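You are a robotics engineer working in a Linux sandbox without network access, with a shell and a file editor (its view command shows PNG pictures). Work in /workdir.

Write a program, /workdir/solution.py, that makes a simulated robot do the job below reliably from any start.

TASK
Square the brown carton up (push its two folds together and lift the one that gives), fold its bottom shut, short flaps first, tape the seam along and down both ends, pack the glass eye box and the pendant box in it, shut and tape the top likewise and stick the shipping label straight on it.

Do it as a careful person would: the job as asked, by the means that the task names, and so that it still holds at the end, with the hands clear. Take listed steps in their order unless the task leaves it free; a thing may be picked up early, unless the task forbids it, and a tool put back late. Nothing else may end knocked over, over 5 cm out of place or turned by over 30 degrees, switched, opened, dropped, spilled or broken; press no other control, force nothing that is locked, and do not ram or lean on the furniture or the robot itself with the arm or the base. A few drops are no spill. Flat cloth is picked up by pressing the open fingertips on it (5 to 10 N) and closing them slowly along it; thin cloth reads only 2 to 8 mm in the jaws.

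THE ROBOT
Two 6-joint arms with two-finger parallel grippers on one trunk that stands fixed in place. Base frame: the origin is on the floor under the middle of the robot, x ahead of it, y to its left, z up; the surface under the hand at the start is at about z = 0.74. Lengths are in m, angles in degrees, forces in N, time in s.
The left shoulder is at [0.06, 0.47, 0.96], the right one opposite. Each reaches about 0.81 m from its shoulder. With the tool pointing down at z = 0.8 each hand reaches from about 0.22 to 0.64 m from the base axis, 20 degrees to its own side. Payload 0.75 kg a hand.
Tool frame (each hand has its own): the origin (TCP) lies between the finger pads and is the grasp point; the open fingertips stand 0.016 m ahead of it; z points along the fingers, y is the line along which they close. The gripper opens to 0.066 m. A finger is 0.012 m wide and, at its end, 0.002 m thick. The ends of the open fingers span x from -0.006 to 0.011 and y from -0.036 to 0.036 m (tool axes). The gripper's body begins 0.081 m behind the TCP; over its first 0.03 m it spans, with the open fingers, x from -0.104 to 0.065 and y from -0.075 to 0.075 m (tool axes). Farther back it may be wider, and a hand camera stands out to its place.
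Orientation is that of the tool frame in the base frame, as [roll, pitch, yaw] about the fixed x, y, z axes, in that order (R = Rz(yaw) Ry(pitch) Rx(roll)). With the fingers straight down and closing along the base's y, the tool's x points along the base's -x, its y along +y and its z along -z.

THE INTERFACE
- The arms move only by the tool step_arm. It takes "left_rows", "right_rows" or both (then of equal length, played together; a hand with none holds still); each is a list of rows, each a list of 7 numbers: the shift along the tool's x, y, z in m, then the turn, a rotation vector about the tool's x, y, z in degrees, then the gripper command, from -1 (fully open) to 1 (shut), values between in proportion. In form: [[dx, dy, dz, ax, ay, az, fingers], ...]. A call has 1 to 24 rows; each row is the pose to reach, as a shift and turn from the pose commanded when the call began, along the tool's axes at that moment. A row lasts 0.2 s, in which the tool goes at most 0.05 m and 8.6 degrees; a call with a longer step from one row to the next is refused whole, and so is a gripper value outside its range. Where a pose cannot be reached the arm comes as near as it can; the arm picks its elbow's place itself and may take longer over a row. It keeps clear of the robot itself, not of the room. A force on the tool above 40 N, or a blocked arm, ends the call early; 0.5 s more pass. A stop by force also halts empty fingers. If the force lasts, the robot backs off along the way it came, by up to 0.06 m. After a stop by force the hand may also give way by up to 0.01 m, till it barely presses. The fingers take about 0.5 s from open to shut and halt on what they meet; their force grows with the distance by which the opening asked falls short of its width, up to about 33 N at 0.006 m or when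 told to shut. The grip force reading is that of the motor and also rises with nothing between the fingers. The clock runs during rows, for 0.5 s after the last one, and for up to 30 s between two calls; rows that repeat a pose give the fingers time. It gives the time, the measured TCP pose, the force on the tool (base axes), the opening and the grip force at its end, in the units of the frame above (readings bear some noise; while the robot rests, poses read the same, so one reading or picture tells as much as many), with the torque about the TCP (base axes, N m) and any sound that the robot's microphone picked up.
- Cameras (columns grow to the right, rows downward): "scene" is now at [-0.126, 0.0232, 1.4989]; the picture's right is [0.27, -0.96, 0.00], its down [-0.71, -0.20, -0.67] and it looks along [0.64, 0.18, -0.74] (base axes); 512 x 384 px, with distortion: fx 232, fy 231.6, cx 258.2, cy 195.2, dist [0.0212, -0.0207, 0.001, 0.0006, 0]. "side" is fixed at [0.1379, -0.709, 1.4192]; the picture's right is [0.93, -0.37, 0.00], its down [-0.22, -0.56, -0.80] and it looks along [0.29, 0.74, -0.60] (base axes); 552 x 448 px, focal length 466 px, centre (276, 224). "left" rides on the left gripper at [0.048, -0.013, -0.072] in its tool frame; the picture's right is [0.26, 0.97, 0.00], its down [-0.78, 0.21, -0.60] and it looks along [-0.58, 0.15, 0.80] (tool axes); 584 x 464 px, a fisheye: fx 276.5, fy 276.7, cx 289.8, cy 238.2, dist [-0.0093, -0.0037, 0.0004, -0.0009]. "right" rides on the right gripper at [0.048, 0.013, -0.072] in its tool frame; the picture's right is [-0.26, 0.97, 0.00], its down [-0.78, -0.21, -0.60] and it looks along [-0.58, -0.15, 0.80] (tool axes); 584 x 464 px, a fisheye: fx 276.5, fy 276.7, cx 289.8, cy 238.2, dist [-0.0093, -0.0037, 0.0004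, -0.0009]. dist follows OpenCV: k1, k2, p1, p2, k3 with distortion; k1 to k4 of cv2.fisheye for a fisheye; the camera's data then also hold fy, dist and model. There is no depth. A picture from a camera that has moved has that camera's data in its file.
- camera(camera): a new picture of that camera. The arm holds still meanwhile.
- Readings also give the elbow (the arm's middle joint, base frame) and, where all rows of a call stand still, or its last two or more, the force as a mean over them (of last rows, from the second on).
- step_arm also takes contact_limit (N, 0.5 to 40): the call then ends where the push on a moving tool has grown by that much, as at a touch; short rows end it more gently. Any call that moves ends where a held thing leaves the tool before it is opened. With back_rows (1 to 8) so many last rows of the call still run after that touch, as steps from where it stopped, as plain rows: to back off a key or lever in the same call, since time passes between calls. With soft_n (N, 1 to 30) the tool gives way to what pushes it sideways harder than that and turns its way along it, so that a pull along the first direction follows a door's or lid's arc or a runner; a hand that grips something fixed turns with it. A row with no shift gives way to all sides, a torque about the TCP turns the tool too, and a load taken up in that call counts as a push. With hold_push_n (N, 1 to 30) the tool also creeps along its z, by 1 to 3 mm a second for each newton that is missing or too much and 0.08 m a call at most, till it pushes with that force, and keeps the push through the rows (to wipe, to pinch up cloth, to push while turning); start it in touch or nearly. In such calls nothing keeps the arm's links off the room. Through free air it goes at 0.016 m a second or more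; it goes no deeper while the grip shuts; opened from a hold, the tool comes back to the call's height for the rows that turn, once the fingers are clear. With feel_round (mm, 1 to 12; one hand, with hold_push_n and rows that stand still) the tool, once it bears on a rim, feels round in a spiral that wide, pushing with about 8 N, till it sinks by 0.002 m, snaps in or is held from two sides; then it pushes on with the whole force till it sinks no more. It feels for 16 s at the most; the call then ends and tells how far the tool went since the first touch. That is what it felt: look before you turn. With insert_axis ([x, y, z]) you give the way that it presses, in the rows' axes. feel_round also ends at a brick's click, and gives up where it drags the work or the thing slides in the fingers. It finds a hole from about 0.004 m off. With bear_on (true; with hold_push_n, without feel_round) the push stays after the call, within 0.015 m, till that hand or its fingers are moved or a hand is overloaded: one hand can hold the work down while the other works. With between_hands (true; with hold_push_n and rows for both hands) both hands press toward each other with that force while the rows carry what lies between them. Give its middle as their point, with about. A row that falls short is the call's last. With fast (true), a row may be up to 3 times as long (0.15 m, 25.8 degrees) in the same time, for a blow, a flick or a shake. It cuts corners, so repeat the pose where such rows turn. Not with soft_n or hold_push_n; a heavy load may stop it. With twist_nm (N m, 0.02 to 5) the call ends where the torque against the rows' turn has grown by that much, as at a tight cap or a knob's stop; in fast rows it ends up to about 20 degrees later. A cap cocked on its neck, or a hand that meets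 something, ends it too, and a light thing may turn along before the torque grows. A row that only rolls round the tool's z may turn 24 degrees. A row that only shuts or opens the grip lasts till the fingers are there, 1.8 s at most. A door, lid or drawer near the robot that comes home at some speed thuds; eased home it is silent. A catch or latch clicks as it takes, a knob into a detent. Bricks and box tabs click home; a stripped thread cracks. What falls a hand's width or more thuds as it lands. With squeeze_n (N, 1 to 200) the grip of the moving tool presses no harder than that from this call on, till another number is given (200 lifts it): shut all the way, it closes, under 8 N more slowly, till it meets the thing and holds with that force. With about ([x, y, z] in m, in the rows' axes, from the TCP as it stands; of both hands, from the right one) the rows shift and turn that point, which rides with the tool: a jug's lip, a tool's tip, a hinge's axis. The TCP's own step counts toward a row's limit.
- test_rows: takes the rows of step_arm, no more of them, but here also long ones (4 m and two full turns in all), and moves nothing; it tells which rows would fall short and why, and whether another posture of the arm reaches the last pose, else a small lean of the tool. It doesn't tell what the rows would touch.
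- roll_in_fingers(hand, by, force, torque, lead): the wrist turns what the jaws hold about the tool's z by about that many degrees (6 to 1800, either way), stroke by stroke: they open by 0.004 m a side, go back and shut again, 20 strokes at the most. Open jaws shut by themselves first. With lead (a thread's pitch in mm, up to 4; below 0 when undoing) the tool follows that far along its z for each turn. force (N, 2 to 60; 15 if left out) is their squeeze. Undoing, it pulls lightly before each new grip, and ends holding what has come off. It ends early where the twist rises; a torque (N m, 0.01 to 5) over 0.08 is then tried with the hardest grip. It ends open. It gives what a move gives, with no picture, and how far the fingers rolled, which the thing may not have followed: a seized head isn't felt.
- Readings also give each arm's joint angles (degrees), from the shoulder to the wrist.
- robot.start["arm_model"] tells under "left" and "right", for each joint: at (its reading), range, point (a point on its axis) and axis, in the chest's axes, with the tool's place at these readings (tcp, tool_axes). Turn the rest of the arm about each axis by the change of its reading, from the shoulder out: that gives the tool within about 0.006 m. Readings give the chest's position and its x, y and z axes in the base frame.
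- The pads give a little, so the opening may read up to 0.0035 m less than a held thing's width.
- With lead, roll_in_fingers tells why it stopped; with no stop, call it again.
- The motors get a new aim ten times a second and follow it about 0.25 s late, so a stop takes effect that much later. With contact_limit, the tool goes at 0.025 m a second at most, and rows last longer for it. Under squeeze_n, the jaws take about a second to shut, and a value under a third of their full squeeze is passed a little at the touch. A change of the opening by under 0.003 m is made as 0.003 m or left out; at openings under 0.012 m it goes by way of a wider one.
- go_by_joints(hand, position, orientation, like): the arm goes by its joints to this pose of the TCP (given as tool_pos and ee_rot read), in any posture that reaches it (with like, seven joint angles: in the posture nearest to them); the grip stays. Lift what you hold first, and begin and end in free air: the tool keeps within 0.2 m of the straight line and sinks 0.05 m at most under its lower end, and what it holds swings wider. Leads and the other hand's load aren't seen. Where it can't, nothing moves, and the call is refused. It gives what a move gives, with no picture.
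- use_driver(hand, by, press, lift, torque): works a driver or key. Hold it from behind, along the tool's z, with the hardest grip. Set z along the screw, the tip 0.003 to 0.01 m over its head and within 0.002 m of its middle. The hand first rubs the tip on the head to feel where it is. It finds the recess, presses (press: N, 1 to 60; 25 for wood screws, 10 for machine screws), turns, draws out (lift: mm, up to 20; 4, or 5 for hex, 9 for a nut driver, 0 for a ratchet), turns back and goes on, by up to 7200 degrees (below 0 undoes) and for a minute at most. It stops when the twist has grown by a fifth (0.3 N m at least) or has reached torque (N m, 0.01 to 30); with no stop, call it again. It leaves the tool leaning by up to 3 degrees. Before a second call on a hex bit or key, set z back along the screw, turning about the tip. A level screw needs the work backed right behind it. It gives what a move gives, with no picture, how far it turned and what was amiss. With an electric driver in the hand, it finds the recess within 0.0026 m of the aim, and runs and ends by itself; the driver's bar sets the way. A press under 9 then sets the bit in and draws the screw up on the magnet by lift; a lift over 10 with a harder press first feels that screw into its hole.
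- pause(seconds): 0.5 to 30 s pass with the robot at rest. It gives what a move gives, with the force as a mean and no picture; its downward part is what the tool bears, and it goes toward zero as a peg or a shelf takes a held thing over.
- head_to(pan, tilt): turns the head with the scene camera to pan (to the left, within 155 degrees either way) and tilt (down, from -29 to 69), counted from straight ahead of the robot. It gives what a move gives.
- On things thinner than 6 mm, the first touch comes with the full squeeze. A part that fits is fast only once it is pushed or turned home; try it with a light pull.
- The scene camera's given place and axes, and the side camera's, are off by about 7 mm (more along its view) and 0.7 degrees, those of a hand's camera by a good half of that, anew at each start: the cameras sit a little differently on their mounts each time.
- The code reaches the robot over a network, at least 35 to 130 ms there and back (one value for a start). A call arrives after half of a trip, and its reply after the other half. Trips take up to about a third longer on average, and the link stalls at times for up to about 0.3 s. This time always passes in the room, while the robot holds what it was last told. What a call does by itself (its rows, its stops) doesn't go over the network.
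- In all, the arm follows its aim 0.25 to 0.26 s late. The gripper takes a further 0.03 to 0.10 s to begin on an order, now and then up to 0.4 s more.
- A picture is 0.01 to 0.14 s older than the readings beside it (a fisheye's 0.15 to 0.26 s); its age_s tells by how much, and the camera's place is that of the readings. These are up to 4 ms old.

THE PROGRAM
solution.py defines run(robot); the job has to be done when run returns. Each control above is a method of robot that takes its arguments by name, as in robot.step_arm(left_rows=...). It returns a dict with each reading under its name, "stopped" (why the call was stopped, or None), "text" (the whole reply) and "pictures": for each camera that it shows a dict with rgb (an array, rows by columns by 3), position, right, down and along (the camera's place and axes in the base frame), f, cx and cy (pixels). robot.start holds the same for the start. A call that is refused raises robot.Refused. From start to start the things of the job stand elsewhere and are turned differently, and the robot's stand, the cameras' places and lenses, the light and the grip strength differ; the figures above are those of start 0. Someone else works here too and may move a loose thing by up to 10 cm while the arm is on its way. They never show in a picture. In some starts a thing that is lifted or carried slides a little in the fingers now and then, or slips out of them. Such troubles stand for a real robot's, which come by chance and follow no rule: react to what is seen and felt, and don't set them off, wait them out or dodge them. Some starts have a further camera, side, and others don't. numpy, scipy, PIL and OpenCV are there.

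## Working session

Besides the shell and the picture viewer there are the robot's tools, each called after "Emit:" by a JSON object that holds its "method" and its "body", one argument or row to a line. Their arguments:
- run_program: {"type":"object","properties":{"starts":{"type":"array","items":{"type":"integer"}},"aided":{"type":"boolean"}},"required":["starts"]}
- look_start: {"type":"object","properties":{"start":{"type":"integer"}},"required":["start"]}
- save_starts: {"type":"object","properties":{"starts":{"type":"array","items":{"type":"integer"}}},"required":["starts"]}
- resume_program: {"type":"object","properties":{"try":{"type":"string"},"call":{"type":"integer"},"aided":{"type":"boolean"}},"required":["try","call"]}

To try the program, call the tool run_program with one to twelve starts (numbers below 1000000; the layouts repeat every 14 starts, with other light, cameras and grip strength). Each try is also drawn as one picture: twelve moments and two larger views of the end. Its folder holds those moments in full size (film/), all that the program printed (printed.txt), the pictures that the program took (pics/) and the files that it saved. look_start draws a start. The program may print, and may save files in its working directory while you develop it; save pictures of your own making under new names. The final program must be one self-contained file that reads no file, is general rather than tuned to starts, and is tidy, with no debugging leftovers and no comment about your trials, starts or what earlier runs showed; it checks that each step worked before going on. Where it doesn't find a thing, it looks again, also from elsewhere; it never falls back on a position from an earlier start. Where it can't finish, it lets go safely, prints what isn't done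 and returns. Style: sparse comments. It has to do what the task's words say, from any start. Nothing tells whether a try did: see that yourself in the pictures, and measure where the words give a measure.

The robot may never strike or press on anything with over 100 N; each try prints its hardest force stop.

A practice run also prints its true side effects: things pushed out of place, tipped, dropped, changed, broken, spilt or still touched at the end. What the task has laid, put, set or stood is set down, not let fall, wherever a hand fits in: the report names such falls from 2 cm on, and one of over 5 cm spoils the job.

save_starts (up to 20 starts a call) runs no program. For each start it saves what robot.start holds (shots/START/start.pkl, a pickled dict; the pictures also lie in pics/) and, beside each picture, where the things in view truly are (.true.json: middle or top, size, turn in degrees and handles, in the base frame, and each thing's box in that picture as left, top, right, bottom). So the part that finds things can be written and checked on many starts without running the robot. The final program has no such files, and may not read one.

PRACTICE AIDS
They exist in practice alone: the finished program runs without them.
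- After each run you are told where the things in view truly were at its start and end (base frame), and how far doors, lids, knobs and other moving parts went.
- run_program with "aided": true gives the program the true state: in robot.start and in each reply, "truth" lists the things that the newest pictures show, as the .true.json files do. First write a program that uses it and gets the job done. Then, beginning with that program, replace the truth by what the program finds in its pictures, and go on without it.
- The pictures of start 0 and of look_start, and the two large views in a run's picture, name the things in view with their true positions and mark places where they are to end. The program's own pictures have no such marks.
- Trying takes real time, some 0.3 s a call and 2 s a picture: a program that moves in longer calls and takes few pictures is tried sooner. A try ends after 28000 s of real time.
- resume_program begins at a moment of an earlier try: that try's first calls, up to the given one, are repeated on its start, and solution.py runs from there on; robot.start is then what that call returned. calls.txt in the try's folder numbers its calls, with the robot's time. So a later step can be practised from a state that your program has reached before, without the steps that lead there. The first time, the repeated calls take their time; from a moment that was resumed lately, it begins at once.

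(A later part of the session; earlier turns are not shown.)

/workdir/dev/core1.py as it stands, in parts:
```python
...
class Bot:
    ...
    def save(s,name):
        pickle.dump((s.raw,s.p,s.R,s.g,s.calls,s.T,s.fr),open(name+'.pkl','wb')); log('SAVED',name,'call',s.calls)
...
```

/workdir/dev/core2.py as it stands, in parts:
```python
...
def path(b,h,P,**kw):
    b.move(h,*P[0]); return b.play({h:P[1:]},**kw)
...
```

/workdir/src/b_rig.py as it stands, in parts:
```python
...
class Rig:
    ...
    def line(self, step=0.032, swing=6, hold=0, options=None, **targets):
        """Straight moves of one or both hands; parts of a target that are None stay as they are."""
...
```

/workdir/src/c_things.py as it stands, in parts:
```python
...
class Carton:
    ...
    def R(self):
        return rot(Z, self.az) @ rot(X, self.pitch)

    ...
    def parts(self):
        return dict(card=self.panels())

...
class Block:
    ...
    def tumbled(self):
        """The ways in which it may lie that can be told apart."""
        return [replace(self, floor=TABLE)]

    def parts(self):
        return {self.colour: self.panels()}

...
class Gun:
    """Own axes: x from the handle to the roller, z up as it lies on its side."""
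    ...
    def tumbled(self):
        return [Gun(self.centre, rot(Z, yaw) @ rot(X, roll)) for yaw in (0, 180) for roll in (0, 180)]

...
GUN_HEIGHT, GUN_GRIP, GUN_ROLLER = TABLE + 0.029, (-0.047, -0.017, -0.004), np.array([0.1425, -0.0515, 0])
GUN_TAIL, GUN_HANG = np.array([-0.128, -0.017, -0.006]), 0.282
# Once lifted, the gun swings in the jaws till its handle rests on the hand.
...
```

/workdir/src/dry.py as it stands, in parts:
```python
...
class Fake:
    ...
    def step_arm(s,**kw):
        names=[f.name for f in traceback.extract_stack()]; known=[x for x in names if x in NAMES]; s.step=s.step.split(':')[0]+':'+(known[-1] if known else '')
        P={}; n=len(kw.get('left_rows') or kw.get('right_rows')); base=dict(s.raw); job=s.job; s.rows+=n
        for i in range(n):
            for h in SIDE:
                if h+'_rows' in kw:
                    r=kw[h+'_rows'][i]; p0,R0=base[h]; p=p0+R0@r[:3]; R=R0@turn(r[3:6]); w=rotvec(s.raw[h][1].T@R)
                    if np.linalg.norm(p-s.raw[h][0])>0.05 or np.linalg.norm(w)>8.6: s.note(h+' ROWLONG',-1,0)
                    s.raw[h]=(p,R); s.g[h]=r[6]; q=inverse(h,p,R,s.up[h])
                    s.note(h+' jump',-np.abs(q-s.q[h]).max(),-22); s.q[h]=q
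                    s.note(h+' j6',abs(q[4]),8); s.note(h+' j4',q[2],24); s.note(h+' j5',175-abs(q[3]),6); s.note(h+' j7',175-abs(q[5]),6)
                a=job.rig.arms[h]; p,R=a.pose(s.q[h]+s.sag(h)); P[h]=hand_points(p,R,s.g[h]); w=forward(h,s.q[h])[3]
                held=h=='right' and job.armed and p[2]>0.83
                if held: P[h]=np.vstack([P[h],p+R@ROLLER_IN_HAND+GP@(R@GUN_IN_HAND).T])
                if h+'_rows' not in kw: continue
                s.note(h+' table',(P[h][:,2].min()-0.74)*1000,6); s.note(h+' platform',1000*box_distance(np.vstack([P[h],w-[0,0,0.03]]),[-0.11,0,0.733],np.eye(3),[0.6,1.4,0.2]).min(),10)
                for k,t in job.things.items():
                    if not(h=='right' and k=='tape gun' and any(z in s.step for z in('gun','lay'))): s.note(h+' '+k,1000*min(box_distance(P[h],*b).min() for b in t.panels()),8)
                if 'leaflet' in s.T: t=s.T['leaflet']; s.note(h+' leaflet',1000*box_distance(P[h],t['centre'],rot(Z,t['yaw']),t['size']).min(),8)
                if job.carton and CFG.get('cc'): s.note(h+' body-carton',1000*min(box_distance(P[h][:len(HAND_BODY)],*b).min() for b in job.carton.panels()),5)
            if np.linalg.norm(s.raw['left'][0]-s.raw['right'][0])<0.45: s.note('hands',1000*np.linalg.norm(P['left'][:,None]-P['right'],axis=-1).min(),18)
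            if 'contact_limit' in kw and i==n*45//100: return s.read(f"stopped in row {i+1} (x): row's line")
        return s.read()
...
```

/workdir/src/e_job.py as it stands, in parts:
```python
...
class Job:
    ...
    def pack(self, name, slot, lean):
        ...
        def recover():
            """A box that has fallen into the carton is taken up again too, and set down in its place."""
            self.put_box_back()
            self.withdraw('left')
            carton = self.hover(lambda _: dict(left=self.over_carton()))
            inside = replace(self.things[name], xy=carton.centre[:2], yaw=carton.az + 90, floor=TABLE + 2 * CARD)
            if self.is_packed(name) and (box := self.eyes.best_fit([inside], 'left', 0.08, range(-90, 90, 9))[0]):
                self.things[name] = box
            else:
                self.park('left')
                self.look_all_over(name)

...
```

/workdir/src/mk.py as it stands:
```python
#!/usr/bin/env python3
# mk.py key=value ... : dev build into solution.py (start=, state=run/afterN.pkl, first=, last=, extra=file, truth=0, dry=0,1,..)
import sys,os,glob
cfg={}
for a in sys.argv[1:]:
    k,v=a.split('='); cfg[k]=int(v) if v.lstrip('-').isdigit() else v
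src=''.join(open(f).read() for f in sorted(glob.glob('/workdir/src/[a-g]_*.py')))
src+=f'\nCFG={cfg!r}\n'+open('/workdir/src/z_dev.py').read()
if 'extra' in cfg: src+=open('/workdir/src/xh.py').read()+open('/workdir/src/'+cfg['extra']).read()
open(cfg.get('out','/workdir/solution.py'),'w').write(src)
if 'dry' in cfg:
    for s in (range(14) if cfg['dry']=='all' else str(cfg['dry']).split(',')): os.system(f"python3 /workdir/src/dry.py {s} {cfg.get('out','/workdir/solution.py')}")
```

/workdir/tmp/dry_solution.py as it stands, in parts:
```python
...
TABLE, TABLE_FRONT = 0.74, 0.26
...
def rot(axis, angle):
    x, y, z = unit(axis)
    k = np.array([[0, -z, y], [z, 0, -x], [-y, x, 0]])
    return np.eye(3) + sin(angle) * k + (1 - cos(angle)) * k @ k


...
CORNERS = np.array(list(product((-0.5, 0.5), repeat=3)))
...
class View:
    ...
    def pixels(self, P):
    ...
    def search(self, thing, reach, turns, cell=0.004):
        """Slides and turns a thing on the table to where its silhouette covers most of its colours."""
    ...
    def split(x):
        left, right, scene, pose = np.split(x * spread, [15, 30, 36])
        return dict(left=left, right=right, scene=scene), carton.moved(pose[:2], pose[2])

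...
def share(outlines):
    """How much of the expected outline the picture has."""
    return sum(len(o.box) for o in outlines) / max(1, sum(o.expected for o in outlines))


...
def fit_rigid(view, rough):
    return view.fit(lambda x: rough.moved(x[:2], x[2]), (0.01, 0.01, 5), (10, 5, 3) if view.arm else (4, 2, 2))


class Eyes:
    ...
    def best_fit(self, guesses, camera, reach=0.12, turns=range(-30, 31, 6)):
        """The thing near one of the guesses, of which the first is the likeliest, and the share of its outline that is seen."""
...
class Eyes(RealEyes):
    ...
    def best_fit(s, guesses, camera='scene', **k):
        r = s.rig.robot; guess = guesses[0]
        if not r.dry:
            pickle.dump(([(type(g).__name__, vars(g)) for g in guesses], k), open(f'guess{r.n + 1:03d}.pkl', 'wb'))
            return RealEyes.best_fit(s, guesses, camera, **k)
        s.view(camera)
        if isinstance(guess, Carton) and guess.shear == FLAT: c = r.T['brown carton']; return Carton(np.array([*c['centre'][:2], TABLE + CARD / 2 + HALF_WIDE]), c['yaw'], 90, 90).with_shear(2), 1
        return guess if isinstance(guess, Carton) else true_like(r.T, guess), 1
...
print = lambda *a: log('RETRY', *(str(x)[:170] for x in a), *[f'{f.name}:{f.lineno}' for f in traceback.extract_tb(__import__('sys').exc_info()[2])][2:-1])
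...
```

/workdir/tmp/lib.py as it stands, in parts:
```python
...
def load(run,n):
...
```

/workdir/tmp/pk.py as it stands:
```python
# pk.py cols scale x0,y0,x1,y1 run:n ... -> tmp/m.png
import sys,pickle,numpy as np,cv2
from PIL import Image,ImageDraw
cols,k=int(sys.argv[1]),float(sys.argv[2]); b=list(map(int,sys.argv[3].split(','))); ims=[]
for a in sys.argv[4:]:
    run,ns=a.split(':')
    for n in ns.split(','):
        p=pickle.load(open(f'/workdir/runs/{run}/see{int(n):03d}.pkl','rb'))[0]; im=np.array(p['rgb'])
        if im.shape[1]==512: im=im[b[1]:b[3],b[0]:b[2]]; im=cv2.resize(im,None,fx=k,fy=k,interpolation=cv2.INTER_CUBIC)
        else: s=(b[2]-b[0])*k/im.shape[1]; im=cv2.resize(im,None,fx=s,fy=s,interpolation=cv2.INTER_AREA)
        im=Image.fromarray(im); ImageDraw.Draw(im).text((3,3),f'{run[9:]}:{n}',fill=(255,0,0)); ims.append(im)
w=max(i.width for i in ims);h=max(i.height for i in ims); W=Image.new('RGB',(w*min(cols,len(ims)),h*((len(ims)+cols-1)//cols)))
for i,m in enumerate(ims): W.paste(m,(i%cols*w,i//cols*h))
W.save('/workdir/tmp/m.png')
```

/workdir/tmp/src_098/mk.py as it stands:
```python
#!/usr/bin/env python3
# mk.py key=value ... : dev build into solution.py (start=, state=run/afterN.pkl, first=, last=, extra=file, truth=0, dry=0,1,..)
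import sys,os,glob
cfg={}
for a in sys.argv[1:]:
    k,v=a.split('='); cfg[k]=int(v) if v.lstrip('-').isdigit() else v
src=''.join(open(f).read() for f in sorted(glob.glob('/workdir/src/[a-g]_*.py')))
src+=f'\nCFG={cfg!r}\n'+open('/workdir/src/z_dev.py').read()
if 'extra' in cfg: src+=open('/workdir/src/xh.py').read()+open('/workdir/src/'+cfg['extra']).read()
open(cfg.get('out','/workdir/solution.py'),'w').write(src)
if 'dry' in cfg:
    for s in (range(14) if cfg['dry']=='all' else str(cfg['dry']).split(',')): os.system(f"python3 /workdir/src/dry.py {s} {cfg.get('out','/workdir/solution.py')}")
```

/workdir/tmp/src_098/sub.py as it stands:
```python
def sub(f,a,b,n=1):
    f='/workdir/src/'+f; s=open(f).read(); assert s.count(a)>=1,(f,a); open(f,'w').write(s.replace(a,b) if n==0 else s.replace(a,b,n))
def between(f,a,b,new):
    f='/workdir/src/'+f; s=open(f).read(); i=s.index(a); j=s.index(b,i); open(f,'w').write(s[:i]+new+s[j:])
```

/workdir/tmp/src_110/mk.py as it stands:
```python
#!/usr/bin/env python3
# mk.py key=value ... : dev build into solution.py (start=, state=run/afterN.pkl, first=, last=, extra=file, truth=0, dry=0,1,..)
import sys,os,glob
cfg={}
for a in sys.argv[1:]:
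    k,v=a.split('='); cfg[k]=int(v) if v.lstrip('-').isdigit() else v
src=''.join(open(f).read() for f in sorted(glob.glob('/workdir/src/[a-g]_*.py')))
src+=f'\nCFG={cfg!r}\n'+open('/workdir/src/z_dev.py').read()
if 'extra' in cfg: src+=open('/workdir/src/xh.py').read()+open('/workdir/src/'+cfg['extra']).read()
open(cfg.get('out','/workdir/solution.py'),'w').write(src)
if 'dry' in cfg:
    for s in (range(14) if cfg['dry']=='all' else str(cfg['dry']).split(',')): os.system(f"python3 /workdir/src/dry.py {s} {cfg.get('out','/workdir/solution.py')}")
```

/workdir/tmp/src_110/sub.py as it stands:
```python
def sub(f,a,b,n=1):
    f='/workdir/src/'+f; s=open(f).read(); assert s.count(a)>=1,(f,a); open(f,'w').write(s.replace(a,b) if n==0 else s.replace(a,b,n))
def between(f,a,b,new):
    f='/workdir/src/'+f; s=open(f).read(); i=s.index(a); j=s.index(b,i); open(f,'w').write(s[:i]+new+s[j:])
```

Emit:
{"method": "resume_program", "body": {
  "try": "114_start43",
  "call": 430,
  "aided": true
}}

```text
start 43: the program ran to its end; ended at 840 s after 34 calls; force stops 0; side effects: parcel eyes was dropped, not set down; picture: runs/121_start43/film.png
truly, at the start (base frame, m): brown carton middle [0.39, -0.009, 0.742], turned -88.0 degrees; glass eye box middle [0.313, 0.257, 0.765], turned 107.0 degrees; brown carton inside top [0.352, -0.01, 0.836], turned -88.0 degrees; pendant box middle [0.423, 0.271, 0.76], turned -88.0 degrees; shipping label middle [0.579, 0.175, 0.815], turned -74.0 degrees; brown carton left bottom flap middle [0.303, 0.001, 0.749], turned to 0.0 degrees (shut 90.0, open 0.0); brown carton front bottom flap middle [0.299, -0.012, 0.742], turned to 0.0 degrees (shut 90.0, open 0.0); label feeder middle [0.604, 0.182,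 0.777], turned -74.0 degrees; brown carton left wall middle [0.389, 0.004, 0.749], turned to 2.0 degrees (shut 90.0, open 0.0); brown carton back bottom flap middle [0.306, -0.197, 0.752], turned to 0.0 degrees (shut 90.0, open 0.0); brown carton back wall middle [0.396, -0.193, 0.752], turned to 178.0 degrees (shut 90.0, open 0.0); brown carton left top flap middle [0.475, 0.007, 0.749], turned to 0.0 degrees (shut 90.0, open 0.0); brown carton front top flap middle [0.48, -0.006, 0.742], turned to 0.0 degrees (shut 90.0, open 0.0); brown carton back top flap middle [0.486, -0.19, 0.752], turned to 0.0 degrees (shut 90.0, open 0.0)
truly, at the end (base frame, m): brown carton middle [0.271, -0.061, 0.785], turned 90.0 degrees; glass eye box middle [0.37, -0.051, 0.772], turned 179.0 degrees; brown carton inside top [0.366, -0.061, 0.748], turned 90.0 degrees; pendant box middle [0.423, 0.271, 0.76], turned -88.0 degrees; shipping label middle [0.579, 0.175, 0.815], turned -74.0 degrees; brown carton right top flap middle [0.365, 0.065, 0.868], turned to -19.8 degrees (shut 90.0, open 0.0); brown carton front top flap middle [0.272, -0.061, 0.875], turned to 1.1 degrees (shut 90.0, open 0.0); brown carton back top flap middle [0.461, -0.055, 0.875], turned to -1.1 degrees (shut 90.0, open 0.0); brown carton left top flap middle [0.366, -0.181, 0.868], turned to -20.1 degrees (shut 90.0, open 0.0); brown carton right wall middle [0.366, 0.049, 0.785], turned to 87.9 degrees (shut 90.0, open 0.0); brown carton back wall middle [0.46, -0.055, 0.785], turned to 92.0 degrees (shut 90.0, open 0.0); brown carton right bottom flap middle [0.367, 0.002, 0.745], turned to 89.7 degrees (shut 90.0, open 0.0); brown carton left wall middle [0.366, -0.165, 0.785], turned to 87.9 degrees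 (shut 90.0, open 0.0); brown carton back bottom flap middle [0.413, -0.055, 0.742], turned to 90.0 degrees (shut 90.0, open 0.0); brown carton front bottom flap middle [0.318, -0.061, 0.742], turned to 90.0 degrees (shut 90.0, open 0.0); brown carton left bottom flap middle [0.364, -0.118, 0.745], turned to 89.7 degrees (shut 90.0, open 0.0)
truly, parts that move: brown carton left bottom flap turns from 90 (shut) to 0 (open) degrees: 0 at the start, 0 to 89.8 on the way, 89.7 at the end; brown carton front bottom flap turns from 90 (shut) to 0 (open) degrees: 0 at the start, 0 to 90 on the way, 90 at the end; brown carton left wall turns from 90 (shut) to 0 (open) degrees: 2 at the start, 2 to 87.9 on the way, 87.9 at the end; brown carton back bottom flap turns from 90 (shut) to 0 (open) degrees: 0 at the start, 0 to 90 on the way, 90 at the end; brown carton back wall turns from 90 (shut) to 0 (open) degrees: 178 at the start, 92 to 178 on the way, 92 at the end; brown carton left top flap turns from 90 (shut) to 0 (open) degrees: 0 at the start, -20.4 to 0 on the way, -20.1 at the end; brown carton front top flap turns from 90 (shut) to 0 (open) degrees: 0 at the start, 0 to 1.2 on the way, 1.1 at the end; brown carton back top flap turns from 90 (shut) to 0 (open) degrees: 0 at the start, -1.2 to 0 on the way, -1.1 at the end
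```

```bash
cd /workdir; N=45 W=170 ./lg 'FAULT|RETRY|ERROR|PEEK|PACKED|STEP|REJ|SEE [0-9]+ l|NOTE \('
```

```text
/workdir/runs/121_start43/
STEP 9 <lambda>
  NOTE (0, 0, 26, 0.008) -0.0
  SEE 433 l q0.69/0.44 teal (316,257,740) y-72 | e3,0 a0.9
  SEE 435 l q0.79/0.72 teal (323,232,740) y-73 | e-4,31 a-0.5
  NOTE (0, 0, 26, 0.008) -0.0
  SEE 442 l q0.72/0.44 teal (336,171,740) y-73 | e2,-1 a0.3
  SEE 444 l q0.72/0.55 teal (337,170,740) y-73 | e3,-2 a0.2
FAULT 456 put_box_in 4 brown car(271,-61,785)y90t90 glass eye(370,-51,772)y179t0 pendant b(423,271,760)y-88t0
RETRY injected: the held thing left the tool; trying again put_box_in:1831 hover:989 travel:1073 travel:390
  NOTE PACKED 464 0.84
ERROR TypeError('Eyes.best_fit() takes from 2 to 3 positional arguments but 5 were given') <lambda>:1977 pack:1874 persist:935 recover:1868
```

```bash
cd /workdir/src; cat > /tmp/ed.py <<'E'
from sub import *
sub('e_job.py',"self.eyes.best_fit([inside], 'left', 0.08, range(-90, 90, 9))[0]","self.eyes.best_fit([inside], 'left', turns=range(-90, 90, 9))[0]")
E
PYTHONPATH=. python3 /tmp/ed.py; python3 mk.py state=114_start43/after8.pkl last=10 extra=x3.py faults=put_box_in:4:0.45:l,put_box_in:6:0.9:l,put_box_in:19:0.7:l,put_box_in:6:0.9:l
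```

```text
(no output)
```

Emit:
{"method": "resume_program", "body": {
  "try": "114_start43",
  "call": 430,
  "aided": true
}}

```text
start 43: the program ran to its end; ended at 1067 s after 199 calls; force stops 0; side effects: none; picture: runs/122_start43/film.png
truly, at the start (base frame, m): brown carton middle [0.39, -0.009, 0.742], turned -88.0 degrees; glass eye box middle [0.313, 0.257, 0.765], turned 107.0 degrees; brown carton inside top [0.352, -0.01, 0.836], turned -88.0 degrees; pendant box middle [0.423, 0.271, 0.76], turned -88.0 degrees; shipping label middle [0.579, 0.175, 0.815], turned -74.0 degrees; brown carton left bottom flap middle [0.303, 0.001, 0.749], turned to 0.0 degrees (shut 90.0, open 0.0); brown carton front bottom flap middle [0.299, -0.012, 0.742], turned to 0.0 degrees (shut 90.0, open 0.0); label feeder middle [0.604, 0.182, 0.777], turned -74.0 degrees; brown carton left wall middle [0.389, 0.004, 0.749], turned to 2.0 degrees (shut 90.0, open 0.0); brown carton back bottom flap middle [0.306, -0.197, 0.752], turned to 0.0 degrees (shut 90.0, open 0.0); brown carton back wall middle [0.396, -0.193, 0.752], turned to 178.0 degrees (shut 90.0, open 0.0); brown carton left top flap middle [0.475, 0.007, 0.749], turned to 0.0 degrees (shut 90.0, open 0.0); brown carton front top flap middle [0.48, -0.006, 0.742], turned to 0.0 degrees (shut 90.0, open 0.0); brown carton back top flap middle [0.486, -0.19, 0.752], turned to 0.0 degrees (shut 90.0, open 0.0)
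truly, at the end (base frame, m): brown carton middle [0.278, -0.073, 0.785], turned 91.0 degrees; glass eye box middle [0.38, -0.117, 0.772], turned -175.0 degrees; brown carton inside top [0.372, -0.071, 0.748], turned 91.0 degrees; pendant box middle [0.38, -0.033, 0.767], turned 3.0 degrees; shipping label middle [0.579, 0.175, 0.815], turned -74.0 degrees; brown carton right top flap middle [0.368, 0.055, 0.868], turned to -20.2 degrees (shut 90.0, open 0.0); brown carton front top flap middle [0.278, -0.073, 0.875], turned to 0.8 degrees (shut 90.0, open 0.0); brown carton back top flap middle [0.467, -0.062, 0.875], turned to -0.8 degrees (shut 90.0, open 0.0); brown carton left top flap middle [0.376, -0.191, 0.868], turned to -19.9 degrees (shut 90.0, open 0.0); brown carton right wall middle [0.369, 0.039, 0.785], turned to 87.9 degrees (shut 90.0, open 0.0); brown carton back wall middle [0.466, -0.062, 0.785], turned to 92.1 degrees (shut 90.0, open 0.0); brown carton right bottom flap middle [0.372, -0.008, 0.745], turned to 89.7 degrees (shut 90.0, open 0.0); brown carton left wall middle [0.375, -0.175, 0.785], turned to 87.9 degrees (shut 90.0, open 0.0); brown carton back bottom flap middle [0.419, -0.064, 0.742], turned to 90.0 degrees (shut 90.0, open 0.0); brown carton front bottom flap middle [0.325, -0.072, 0.742], turned to 90.0 degrees (shut 90.0, open 0.0); brown carton left bottom flap middle [0.372, -0.128, 0.745], turned to 89.7 degrees (shut 90.0, open 0.0)
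truly, parts that move: brown carton left bottom flap turns from 90 (shut) to 0 (open) degrees: 0 at the start, 0 to 89.8 on the way, 89.7 at the end; brown carton front bottom flap turns from 90 (shut) to 0 (open) degrees: 0 at the start, 0 to 90 on the way, 90 at the end; brown carton left wall turns from 90 (shut) to 0 (open) degrees: 2 at the start, 2 to 87.9 on the way, 87.9 at the end; brown carton back bottom flap turns from 90 (shut) to 0 (open) degrees: 0 at the start, 0 to 90.1 on the way, 90 at the end; brown carton back wall turns from 90 (shut) to 0 (open) degrees: 178 at the start, 92.1 to 178 on the way, 92.1 at the end; brown carton left top flap turns from 90 (shut) to 0 (open) degrees: 0 at the start, -20.4 to 0 on the way, -19.9 at the end; brown carton front top flap turns from 90 (shut) to 0 (open) degrees: 0 at the start, 0 to 1.2 on the way, 0.8 at the end; brown carton back top flap turns from 90 (shut) to 0 (open) degrees: 0 at the start, -1.2 to 0 on the way, -0.8 at the end
```

```bash
cd /workdir; N=45 W=170 ./lg 'FAULT|RETRY|ERROR|PEEK|PACKED|STEP|REJ|SEE [0-9]+ l|NOTE \('
```

```text
/workdir/runs/122_start43/
STEP 9 <lambda>
  NOTE (0, 0, 26, 0.008) -0.0
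  SEE 433 l q0.71/0.43 teal (316,257,740) y-73 | e3,0 a0.4
  SEE 435 l q0.80/0.74 teal (325,224,740) y-74 | e-2,23 a-0.7
  NOTE (0, 0, 26, 0.008) -0.0
  SEE 442 l q0.72/0.44 teal (337,172,740) y-73 | e3,0 a0.5
  SEE 445 l q0.75/0.53 teal (337,170,740) y-73 | e3,-2 a-0.1
FAULT 457 put_box_in 4 brown car(272,-63,785)y90t90 glass eye(374,-69,772)y172t0 pendant b(423,271,760)y-88t0
RETRY injected: the held thing left the tool; trying again put_box_in:1831 hover:989 travel:1073 travel:390
  NOTE PACKED 465 0.87
  SEE 466 REJECTED l q0.76/0.15 teal (379,-71,747) y-10 | e5,-2 a-1.6
  NOTE (0, -7, 26, 0.008) -0.008249503079662058
  SEE 469 REJECTED l q0.73/0.19 teal (378,-72,747) y-8 | e4,-3 a-0.4
  SEE 472 REJECTED l q0.76/0.21 teal (378,-72,747) y-8 | e4,-3 a-0.4
FAULT 486 put_box_in 6 brown car(274,-61,785)y91t90 glass eye(376,-99,772)y180t0 pendant b(423,271,760)y-88t0
RETRY injected: the held thing left the tool; trying again put_box_in:1832 settle:344 move:322 line:318
  NOTE PACKED 494 0.9
  SEE 495 REJECTED l q0.72/0.03 teal (379,-105,747) y-0 | e3,-6 a-0.4
  NOTE (0, -14, 26, 0.008) -0.019784492666825842
  SEE 498 REJECTED l q0.76/0.19 teal (379,-102,747) y-0 | e3,-3 a-0.4
  SEE 502 REJECTED l q0.76/0.18 teal (379,-102,747) y-0 | e3,-3 a-0.3
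  PEEK 524 (369,-58,785) az-89.0 sh92.1 L-20 R-20 F1 K-1  p(-328,60,18)y1t0 g(42,8,30)y90t0 s(-229,214,73)y15t0
  NOTE PACKED 526 0.91
STEP 10 <lambda>
  NOTE (0, 0, 26, 0.008) -0.0
  SEE 529 l q0.71/0.58 purple (428,270,740) y-88 | e5,-1 a0.1
  SEE 534 l q0.81/0.62 purple (428,269,740) y-88 | e5,-2 a-0.4
FAULT 551 put_box_in 19 brown car(275,-63,785)y91t90 glass eye(377,-100,772)y-179t0 pendant b(372,-26,767)y1t0
RETRY injected: the held thing left the tool; trying again put_box_in:1832 settle:344 move:322 line:318
  NOTE PACKED 560 0.83
  SEE 561 REJECTED l q0.76/0.25 purple (375,-28,747) y1 | e3,-2 a-0.2
  NOTE (0, 7, 18, 0.008) -0.028251704033692208
  SEE 565 REJECTED l q0.59/0.23 purple (391,-29,747) y1 | e19,-3 a0.0
  SEE 570 REJECTED l q0.44/0.22 purple (384,-27,747) y2 | e12,-1 a0.9
FAULT 587 put_box_in 6 brown car(277,-70,785)y91t90 glass eye(379,-109,772)y-177t0 pendant b(381,-35,767)y4t0
RETRY injected: the held thing left the tool; trying again put_box_in:1832 settle:344 move:322 line:318
  NOTE PACKED 596 0.85
  SEE 597 REJECTED l q0.81/0.13 purple (387,-37,747) y4 | e6,-2 a-0.5
  NOTE (0, 0, 26, 0.008) -0.027724701234652916
  SEE 600 REJECTED l q0.52/0.16 purple (403,-37,747) y3 | e22,-2 a-0.7
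  SEE 605 REJECTED l q0.61/0.21 purple (395,-37,747) y3 | e14,-2 a-0.7
  PEEK 627 (372,-68,785) az-89.0 sh92.1 L-20 R-20 F1 K-1  p(-35,9,25)y-88t0 g(49,8,30)y-86t0 s(-239,212,73)y15t0
  NOTE PACKED 629 0.86
```

```bash
cd /workdir; grep -E "^(RETRY|ERROR).*held thing left" runs/0[89]*/log.txt runs/1[01]*/log.txt | grep -v injected | sed -E 's/stopped in row ([0-9]+) \((.)[a-z]+ hand\): the held.*(measured one|meas)/\1\2/; s/; trying again//; s/:[0-9]+//g; s/runs.//; s/.log.txt//' | cut -c1-150; grep -B0 -E "^[0-9]+ .*held thing left" runs/0[3-9]*/log.txt runs/1[01]*/log.txt | sed -E 's/runs.//; s/.log.txt//; s/stopped in row//; s/: the held.*//' | cut -c1-110
```

```text
095_start1:ERROR Trouble('4l') <lambda> pack pick_box shift move line play play
099_start23:RETRY 19r bring_gun travel travel play
099_start23:RETRY 6r settle move line play
099_start6:RETRY 7r disarm put_gun_back travel travel play
109_start32:ERROR Trouble('6r') tape_half persist attempt take_gun shift move line play play
109_start37:RETRY 23r bring_gun travel travel play
109_start39:RETRY 7r take_gun shift move line play
109_start39:ERROR Trouble('3r') tape_half persist recover disarm put_gun_back move line play play
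109_start40:RETRY 5r bring_gun travel travel play
109_start40:RETRY 23r travel travel play
110_start37:RETRY 22r travel travel play
113_start40:RETRY 7r put_gun_back carry_gun play
113_start40:RETRY 6r take_gun shift move line play
114_start51:RETRY 6r take_gun shift move line play
114_start51:RETRY 8r take_gun shift move line play
114_start53:RETRY 22r bring_gun carry_gun play
119_start43:RETRY 4l put_box_in pick_box shift move line faulty play
035_start1:125 284 r [ 0.456 -0.38   1.081] e [0 0 0] [0 0 0] F [ 0  0 -1] w 0.0 heard: thud  8 (right hand)
--
095_start1:389 714s l(426,266,803) e0,0,0 r0 F2,0,-2 w41.4   4 (left hand)
--
099_start23:427 762s r(426,-373,1096) e0,0,0 r0 F4,1,1 w0.0 # thud  19 (right hand)
--
099_start23:766 1341s r(376,-451,784) e0,0,0 r0 F0,-1,2 w0.0   6 (right hand)
--
099_start6:307 563s r(479,-428,1044) e0,0,0 r0 F0,0,0 w0.0 # thud  7 (right hand)
--
109_start32:491 815s r(408,-445,897) e0,0,0 r0 F1,2,1 w0.0   6 (right hand)
--
109_start37:204 396s r(446,-352,1116) e0,0,0 r0 F1,0,2 w0.0 # thud  23 (right hand)
--
109_start39:306 552s r(522,-423,925) e0,0,0 r0 F-1,1,0 w0.0   7 (right hand)
--
109_start39:577 961s r(530,-426,967) e0,0,0 r0 F0,0,2 w0.0 # thud  3 (right hand)
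--
109_start40:299 551s r(409,-437,1059) e0,0,0 r0 F0,0,-1 w0.0 # thud  5 (right hand)
--
109_start40:431 754s r(449,-426,1065) e0,0,0 r0 F-1,0,-2 w0.0 # thud  23 (right hand)
--
110_start37:202 392s r(446,-355,1104) e0,0,0 r0 F1,0,0 w0.0 # thud  22 (right hand)
--
113_start40:682 1222s r(472,-438,894) e0,0,0 r0 F-2,0,0 w0.0   7 (right hand)
--
113_start40:696 1244s r(447,-467,859) e0,0,0 r0 F2,0,-2 w0.0   6 (right hand)
--
114_start51:198 376s r(380,-453,865) e0,0,0 r0 F1,1,0 w0.0   6 (right hand)
--
114_start51:688 1180s r(381,-451,887) e0,0,0 r0 F2,0,2 w0.0   8 (right hand)
--
114_start53:729 1286s r(565,-381,943) e0,0,0 r0 F2,0,1 w0.0   22 (right hand)
--
119_start43:545 968s l(406,252,803) e0,0,0 r0 F-1,0,-3 w45.1   4 (left hand)
```

```bash
cd /workdir/src; python3 mk.py state=114_start43/after4.pkl last=5 peek=0 extra=x3.py faults=bring_gun:3:0.9:r,bring_gun:4:0.6:r,bring_gun:5:1:r,lay_tape:4:0.5:r
```

```text
(no output)
```

Emit:
{"method": "resume_program", "body": {
  "try": "114_start43",
  "call": 191,
  "aided": true
}}

```text
start 43: the program ran to its end; ended at 640 s after 183 calls; force stops 0; side effects: carton back bottom is still touched; carton front bottom is still touched; picture: runs/123_start43/film.png
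truly, at the start (base frame, m): brown carton middle [0.39, -0.009, 0.742], turned -88.0 degrees; glass eye box middle [0.313, 0.257, 0.765], turned 107.0 degrees; brown carton inside top [0.352, -0.01, 0.836], turned -88.0 degrees; pendant box middle [0.423, 0.271, 0.76], turned -88.0 degrees; shipping label middle [0.579, 0.175, 0.815], turned -74.0 degrees; brown carton left bottom flap middle [0.303, 0.001, 0.749], turned to 0.0 degrees (shut 90.0, open 0.0); brown carton front bottom flap middle [0.299, -0.012, 0.742], turned to 0.0 degrees (shut 90.0, open 0.0); label feeder middle [0.604, 0.182, 0.777], turned -74.0 degrees; brown carton left wall middle [0.389, 0.004, 0.749], turned to 2.0 degrees (shut 90.0, open 0.0); brown carton back bottom flap middle [0.306, -0.197, 0.752], turned to 0.0 degrees (shut 90.0, open 0.0); brown carton back wall middle [0.396, -0.193, 0.752], turned to 178.0 degrees (shut 90.0, open 0.0); brown carton left top flap middle [0.475, 0.007, 0.749], turned to 0.0 degrees (shut 90.0, open 0.0); brown carton front top flap middle [0.48, -0.006, 0.742], turned to 0.0 degrees (shut 90.0, open 0.0); brown carton back top flap middle [0.486, -0.19, 0.752], turned to 0.0 degrees (shut 90.0, open 0.0)
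truly, at the end (base frame, m): brown carton middle [0.316, -0.141, 0.876], turned -44.0 degrees; glass eye box middle [0.313, 0.257, 0.765], turned 107.0 degrees; brown carton inside top [0.381, -0.073, 0.914], turned -44.0 degrees; pendant box middle [0.423, 0.271, 0.76], turned -88.0 degrees; shipping label middle [0.579, 0.175, 0.815], turned -74.0 degrees; brown carton left bottom flap middle [0.338, -0.034, 0.916], turned to 89.6 degrees (shut 90.0, open 0.0); brown carton left wall middle [0.305, -0.001, 0.876], turned to 88.3 degrees (shut 90.0, open 0.0); brown carton front bottom flap middle [0.348, -0.107, 0.924], turned to 84.4 degrees (shut 90.0, open 0.0); brown carton back bottom flap middle [0.417, -0.042, 0.923], turned to 85.5 degrees (shut 90.0, open 0.0); brown carton right bottom flap middle [0.427, -0.115, 0.916], turned to 89.6 degrees (shut 90.0, open 0.0); brown carton back wall middle [0.45, -0.008, 0.876], turned to 91.7 degrees (shut 90.0, open 0.0); brown carton left top flap middle [0.305, -0.001, 0.79], turned to 0.0 degrees (shut 90.0, open 0.0); brown carton front top flap middle [0.317, -0.139, 0.786], turned to 3.1 degrees (shut 90.0, open 0.0); brown carton right wall middle [0.46, -0.148, 0.876], turned to 88.3 degrees (shut 90.0, open 0.0); brown carton back top flap middle [0.45, -0.007, 0.786], turned to -1.5 degrees (shut 90.0, open 0.0); brown carton right top flap middle [0.46, -0.148, 0.79], turned to -0.0 degrees (shut 90.0, open 0.0)
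truly, parts that move: brown carton left bottom flap turns from 90 (shut) to 0 (open) degrees: 0 at the start, -41 to 95.1 on the way, 89.6 at the end; brown carton front bottom flap turns from 90 (shut) to 0 (open) degrees: 0 at the start, -1 to 90.4 on the way, 84.4 at the end; brown carton left wall turns from 90 (shut) to 0 (open) degrees: 2 at the start, 2 to 135 on the way, 88.3 at the end; brown carton back bottom flap turns from 90 (shut) to 0 (open) degrees: 0 at the start, -3.8 to 90.3 on the way, 85.5 at the end; brown carton back wall turns from 90 (shut) to 0 (open) degrees: 178 at the start, 45 to 178 on the way, 91.7 at the end; brown carton left top flap turns from 90 (shut) to 0 (open) degrees: 0 at the start, 0 to 0 on the way, 0 at the end; brown carton front top flap turns from 90 (shut) to 0 (open) degrees: 0 at the start, -2.5 to 3.7 on the way, 3.1 at the end; brown carton back top flap turns from 90 (shut) to 0 (open) degrees: 0 at the start, -2 to 3.9 on the way, -1.5 at the end
```

```bash
cd /workdir; N=45 W=170 ./lg 'FAULT|RETRY|ERROR|PEEK|STEP|REJ|fetch|FLIP'
```

```text
/workdir/runs/123_start43/
  SEE 265 REJECTED s q0.00/0.00 
  SEE 266 REJECTED s q0.00/0.00 
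  SEE 268 REJECTED s q0.00/0.00 
  SEE 270 REJECTED s q0.00/0.00 
  SEE 272 REJECTED s q0.00/0.00 
  SEE 275 REJECTED r q0.56/0.20 Gun FLIPPED (510,-151,769) y-144 | e-90,45 a-35.6
  SEE 278 REJECTED r q0.58/0.03 Gun FLIPPED (341,-224,769) y113 | e-259,-28 a221.1
  SEE 282 REJECTED r q0.00/0.00 
RETRY the tape gun is not to be seen; trying again disarm:1642
  SEE 288 REJECTED s q0.00/0.00 
  SEE 289 REJECTED s q0.00/0.00 
  SEE 291 REJECTED s q0.00/0.00 
  SEE 293 REJECTED s q0.00/0.00 
  SEE 295 REJECTED s q0.00/0.00 
  SEE 298 REJECTED r q0.56/0.24 Gun FLIPPED (513,-152,769) y-144 | e-87,44 a-35.6
  SEE 301 REJECTED r q0.58/0.03 Gun FLIPPED (341,-227,769) y112 | e-259,-31 a220.4
  SEE 305 REJECTED r q0.00/0.00 
RETRY the tape gun is not to be seen; trying again disarm:1642
  SEE 311 REJECTED s q0.00/0.00 
  SEE 312 REJECTED s q0.00/0.00 
  SEE 314 REJECTED s q0.30/0.00 Gun FLIPPED (902,-690,769) y-25 | e302,-494 a83.0
  SEE 316 REJECTED s q0.00/0.00 
  SEE 318 REJECTED s q0.00/0.00 
  SEE 321 REJECTED r q0.48/0.19 Gun FLIPPED (638,-387,769) y160 | e38,-191 a267.8
  SEE 324 REJECTED r q0.59/0.04 Gun FLIPPED (338,-218,769) y120 | e-262,-22 a227.7
  SEE 328 REJECTED r q0.00/0.00 
RETRY the tape gun is not to be seen; trying again disarm:1642
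  SEE 334 REJECTED s q0.00/0.00 
  SEE 335 REJECTED s q0.00/0.00 
  SEE 337 REJECTED s q0.30/0.00 Gun FLIPPED (899,-683,769) y-25 | e299,-487 a83.0
  SEE 339 REJECTED s q0.00/0.00 
  SEE 341 REJECTED s q0.00/0.00 
  SEE 344 REJECTED r q0.57/0.23 Gun FLIPPED (513,-152,769) y-144 | e-87,44 a-35.9
  SEE 347 REJECTED r q0.59/0.00 Gun FLIPPED (341,-243,769) y117 | e-259,-47 a224.8
  SEE 351 REJECTED r q0.00/0.00 
RETRY the tape gun is not to be seen; trying again disarm:1642
  SEE 357 REJECTED s q0.00/0.00 
  SEE 358 REJECTED s q0.00/0.00 
  SEE 360 REJECTED s q0.00/0.00 
  SEE 362 REJECTED s q0.00/0.00 
  SEE 364 REJECTED s q0.00/0.00 
  SEE 367 REJECTED r q0.57/0.22 Gun FLIPPED (513,-152,769) y-144 | e-87,44 a-35.6
  SEE 370 REJECTED r q0.58/0.05 Gun FLIPPED (329,-205,769) y125 | e-271,-9 a233.2
  SEE 374 REJECTED r q0.00/0.00 
ERROR Trouble('the tape gun is not to be seen') tape_half:1767 persist:935 recover:1760 disarm:1642 look_all_over:979
```

```bash
cd /workdir; W=170 ./lg 'FAULT|RETRY inj|fetch' | head; grep -A8 FAULT runs/123_start43/log.txt | tail -10 | cut -c1-130; python3 tmp/pk.py 3 0.75 0,0,584,464 123_start43:265,275,278
```

```text
/workdir/runs/123_start43/
```

View /workdir/tmp/m.png

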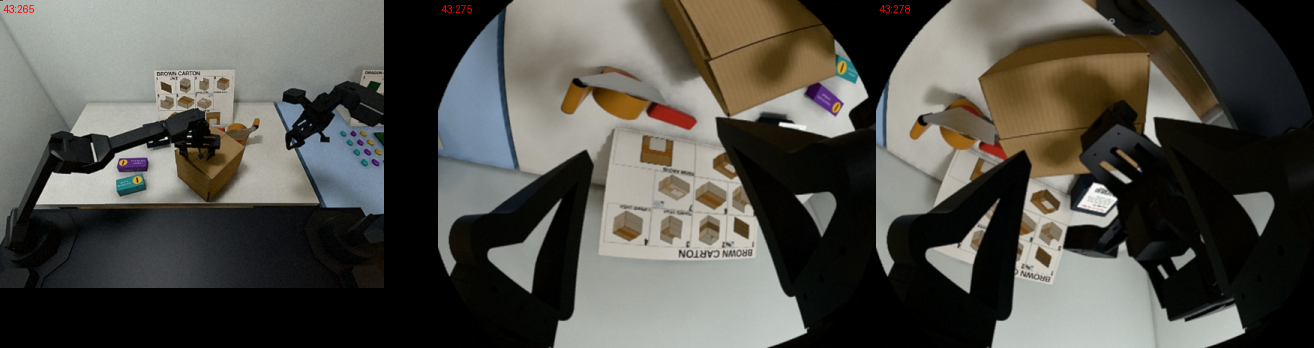

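```bash
cd /workdir; head -32 runs/123_start43/log.txt | cut -c1-150; sed -n 136,171p src/c_things.py; python3 - <<'E'
import pickle
for n in (275,278):
    p,T,h,a=pickle.load(open(f'/workdir/runs/123_start43/see{n}.pkl','rb')); print(T['red tape gun'])
E
```

```text
STEP 5 tape_half
  NOTE detour r 2 0 0
192 375s r(540,-401,905) e0,-2,5 r0 F-3,0,0 w51.8  
  SEE 193 r q0.81/0.53 Gun (584,-387,769) y-1 | e4,-3 a0.4
194 376s r(537,-403,835) e1,0,2 r0 F1,0,2 w51.8  
195 377s r(536,-403,833) e1,-1,1 r0 F1,1,0 w51.8  
  SEE 196 r q0.61/0.34 Gun (580,-386,769) y-0 | e0,-2 a0.6
197 379s r(537,-403,805) e1,-3,1 r0 F0,0,1 w51.8  
198 380s r(536,-401,804) e1,1,-1 r0 F1,0,2 w51.8  
199 381s r(536,-404,806) e-1,-1,-4 r1 F4,1,-2 w51.8  
200 382s r(538,-403,808) e0,-2,-1 r0 F2,-2,-3 w51.8  
201 384s r(537,-403,765) e-2,-1,-3 r0 F-2,0,1 w51.8  
202 385s r(539,-402,767) e1,-2,-1 r1 F-1,0,0 w51.8  
203 386s r(537,-402,766) e0,-1,-3 r0 F3,-1,-2 w51.8  
204 389s r(537,-402,766) e-2,-1,-3 r1 F1,0,0 w21.8  
205 391s r(537,-402,806) e-5,-1,-8 r1 F0,0,-7 w22.0  
206 393s r(537,-402,863) e-3,0,-9 r2 F1,1,-8 w21.8  
207 394s r(537,-402,863) e-3,0,-8 r2 F0,0,-7 w21.8  
  NOTE lifts 0 0 0 10 20 20 30 40 40 40 40 40 30 10 0 0 0 0 0 0 0
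208 396s r(537,-402,863) e-3,0,-7 r2 F1,0,-8 w21.8  
211 408s r(609,-319,995) e0,0,0 r0 F1,0,1 w0.0  
RETRY stopped in row 20 (right hand): the held thing left the tool; the commanded pose is now the measured one; trying again bring_gun:1675 carry_gun:
212 410s r(609,-319,995) e2,0,7 r0 F1,0,0 w0.0  
213 412s r(593,-348,1042) e1,-1,9 r1 F2,0,-1 w0.0  
  NOTE detour r 117 0 0
216 419s r(300,-330,1050) e0,0,1 r0 F3,2,1 w65.6  
217 420s r(300,-330,1050) e0,-1,1 r0 F2,1,1 w65.6  
  SEE 219 REJECTED s q0.00/0.00 
  SEE 220 REJECTED s q0.00/0.00 
  SEE 222 REJECTED s q0.00/0.00 
  SEE 224 REJECTED s q0.00/0.00 
  SEE 226 REJECTED s q0.00/0.00 
@dataclass
class Gun:
    """Own axes: x from the handle to the roller, z up as it lies on its side."""
    centre: np.ndarray
    R: np.ndarray

    @property
    def yaw(self):
        return heading(self.R[:, 0])

    @property
    def flipped(self):
        return self.R[2, 2] < -0.5

    def at(self, x, y, z):
        return self.centre + self.R @ [x, y, z]

    def moved(self, by, angle):
        return Gun(self.centre + [*by, 0], rot(Z, angle) @ self.R)

    def tumbled(self):
        return [Gun(self.centre, rot(Z, yaw) @ rot(X, roll)) for yaw in (0, 180) for roll in (0, 180)]

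    def parts(self):
        roll = disc(self.at(0.0345, 0.008, 0), self.R, 0.0535, 0.05)
        handle = self.at(-0.0895, -0.017, 0), self.R, (0.129, 0.018, 0.03)
        if self.flipped:
            return dict(tape=roll, red=[handle], steel=[(self.at(0.028, -0.005, -0.028), self.R @ rot(Z, -5), (0.126, 0.064, 0.002))])
        return dict(tape=roll, red=[handle, *disc(self.at(0.0345, 0.008, 0.025), self.R, 0.038, 0.001)])

    def panels(self):
        return [*sum(self.parts().values(), []), (self.at(0.115, -0.03, 0), self.R, (0.077, 0.065, 0.058))]


class Feeder(Block):
    """Placed by the label, which sticks out over its near edge."""
{'name': 'red tape gun', 'centre': [0.6, -0.196, 0.789], 'size': [0.307, 0.125, 0.058], 'yaw': -108.0, 'tilt': 90, 'foot_top_z': [0.676, 0.903], 'handles': [[0.63, -0.108, 0.772]], 'n': 255}
{'name': 'red tape gun', 'centre': [0.6, -0.196, 0.789], 'size': [0.307, 0.125, 0.058], 'yaw': -108.0, 'tilt': 90, 'foot_top_z': [0.676, 0.903], 'handles': [[0.63, -0.108, 0.772]], 'n': 278}
```

```bash
cd /workdir; cat tmp/lib.py | cut -c1-200; cd src; cat > /tmp/ed.py <<'E'
from sub import *
sub('c_things.py',"""        return [Gun(self.centre, rot(Z, yaw) @ rot(X, roll)) for yaw in (0, 180) for roll in (0, 180)]
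""","""        return [Gun(np.array([*self.centre[:2], TABLE + height]), rot(Z, yaw) @ rot(Y, -rise) @ rot(X, roll))
                for roll, rise, height in GUN_RESTS for yaw in (0, 180)]
""")
sub('c_things.py',"""        return self.R[2, 2] < -0.5
""","""        return self.R[2, 2] < -0.5

    @property
    def on_edge(self):
        return abs(self.R[2, 2]) < 0.5
""")
sub('c_things.py',"GUN_TAIL, GUN_HANG =","GUN_RESTS = (0, 0, 0.029), (180, 0, 0.029), (-90, 21, 0.049), (90, 7, 0.045)  # roll, rise and height on either side and edge\nGUN_TAIL, GUN_HANG =")
E
PYTHONPATH=. python3 /tmp/ed.py; grep -n "GUN_HEIGHT" *.py | cut -c1-140; cat > ../tmp/gfit.py <<'E'
# gfit.py run:n,n  -> per-guess fit of the gun
import sys; sys.path.insert(0,'/workdir/tmp')
from lib import *
import time
from PIL import Image, ImageDraw
ims=[]
for a in sys.argv[1:]:
  run,ns=a.split(':')
  for n in map(int,ns.split(',')):
    v,T,arms=load(run,n); t=T['red tape gun']; c=np.array(t['centre']); print(run,n,v.name,'true',np.int32(c*1000),t['yaw'],t['tilt'],'n',t['n'])
    res=[]
    for g in Gun(c+[-0.08,-0.06,0],np.eye(3)).tumbled():
        st=v.search(g,0.3,range(-90,90,9))[0]; rough,score=v.search(st,0.03,range(-6,7,2),0.003)
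        if score>0.3:
            th,o=fit_rigid(v,rough); res.append((share(o)+score,score,share(o),th))
    res.sort(key=lambda r:-r[0])
    for s,sc,sh,th in res[:3]: print(f'   q{sc:.2f}/{sh:.2f} roll{np.degrees(np.arctan2(th.R[2,1],th.R[2,2])):.0f} e',np.int32(1000*(th.centre-c)),f'y{th.yaw:.0f}')
    im=Image.fromarray(np.uint8(np.clip(v.rgb*200,0,255))).resize((v.rgb.shape[1]*2,v.rgb.shape[0]*2)); d=ImageDraw.Draw(im)
    if res:
        for cen,ax,size in sum(res[0][3].parts().values(),[]):
            P=2*v.pixels(cen+CORNERS*size@ax.T)+1
            for i in range(8):
                for k in (1,2,4):
                    if not i&k: d.line([tuple(P[i]),tuple(P[i|k])],fill=(0,255,0))
    u=2*v.pixels(c); r=190 if v.name!='scene' else 95; ims.append(im.crop((int(u[0]-r),int(u[1]-r),int(u[0]+r),int(u[1]+r))).resize((300,300)))
M=Image.new('RGB',(300*min(5,len(ims)),300*((len(ims)+4)//5)))
for i,im in enumerate(ims): M.paste(im,(300*(i%5),300*(i//5)))
M.save('/workdir/tmp/m.png')
E
cd ..; time python3 tmp/gfit.py 123_start43:219,222,275,278
```

```text
import sys,pickle,glob,types,numpy as np
sys.path.insert(0,'/workdir/src')
src=''.join(open(f).read() for f in sorted(glob.glob('/workdir/src/[a-g]_*.py')))
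exec(src)
def load(run,n):
    pic,T,head,arms=pickle.load(open(f'/workdir/runs/{run}/see{n:03d}.pkl','rb'))
    arm=None
    if pic.get('model')=='fisheye':
        best=None
        for h,(q,cal,reading,w) in arms.items():
            d=np.linalg.norm(reading[0]-pic['position'])
            if best is None or d<best[0]: best=d,h
        arm=Arm(best[1]); arm.q,arm.cal,arm.reading,arm.width=arms[best[1]]
    v=View(pic,arm); v.correct(arm.cal if arm else head); return v,T,arms
_z=open('/workdir/src/z_dev.py').read(); exec(_z[_z.index('def true_carton'):_z.index('def true_block')])
def guesses(run,n):
    gs,k=pickle.load(open(f'/workdir/runs/{run}/guess{n:03d}.pkl','rb')); return [globals()[t](**v) for t,v in gs],k
def overlay(v,things,box=None,k=3):
    im=np.clip(v.rgb*210,0,255).astype(np.uint8)
    x0,y0,x1,y1=box or (0,0,im.shape[1],im.shape[0]); im=cv2.resize(im[y0:y1,x0:x1],None,fx=k,fy=k,interpolation=cv2.INTER_CUBIC)
    for t,col in zip(things,[(0,255,0),(255,0,0),(0,0,255)]):
        for colour,panels in t.parts().items():
            o=v.outline(colour,panels,2)
            if not len(o.box): continue
            c,a,s=(q[o.box] for q in stack(panels)); P=c+np.einsum('nij,nj->ni',a,o.point*s)
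            for uv in v.pixels(P): cv2.circle(im,(int((uv[0]-x0+.5)*k),int((uv[1]-y0+.5)*k)),1,col,-1)
    return im
def refind(v,gs,**k):
    e=Eyes(None); e.view=lambda c:v; out=[]; e.note=lambda v,f,s,t:out.append((s,f,t)); e.best_fit(gs,"scene",**k); return out[0]
def jobat(run,k):
    st=pickle.load(open(f'/workdir/runs/{run}/after{k}.pkl','rb')); job=Job.__new__(Job); job.rig=types.SimpleNamespace(); job.rig.arms={h:Arm(h) for h in SIDE}
    job.rig.left,job.rig.right=job.rig.arms.values(); mk=lambda x:x and globals()[x[0]](**x[1])
    for h,a in job.rig.arms.items(): vars(a).update(st['arms'][h])
    job.carton=mk(st['carton']); job.things={k:mk(v) for k,v in st['things'].items()}; vars(job).update(st['more']); job.load=None; return job
c_things.py:192:GUN_HEIGHT, GUN_GRIP, GUN_ROLLER = TABLE + 0.029, (-0.047, -0.017, -0.004), np.array([0.1425, -0.0515, 0])
e_job.py:136:        self.things = {'tape gun': Gun(np.array([0.5, -0.36, GUN_HEIGHT]), np.eye(3)), 'label': Feeder(np.array([0.5, 0.2]), 0,
123_start43 219 scene true [ 600 -196  789] -108.0 90 n 219
   q0.47/0.09 roll90 e [-328   91   -4] y-36
   q0.49/0.03 roll-90 e [-216  143    0] y159
   q0.35/0.04 roll-90 e [-342  103    0] y-16
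123_start43 222 scene true [ 600 -196  789] -108.0 90 n 222
   q0.51/0.09 roll90 e [-303   73   -4] y-39
   q0.52/0.03 roll-90 e [-215  153    0] y168
   q0.34/0.06 roll-90 e [-346  101    0] y-17
123_start43 275 right true [ 600 -196  789] -108.0 90 n 255
   q0.35/0.34 roll90 e [ 1 -9 -4] y-111
   q0.50/0.16 roll180 e [  29 -188  -20] y159
123_start43 278 right true [ 600 -196  789] -108.0 90 n 278
   q0.63/0.06 roll180 e [-195  -55  -20] y151
   q0.32/0.16 roll180 e [102  -3 -20] y-94
real	0m8.834s
user	0m8.272s
sys	0m0.402s
```

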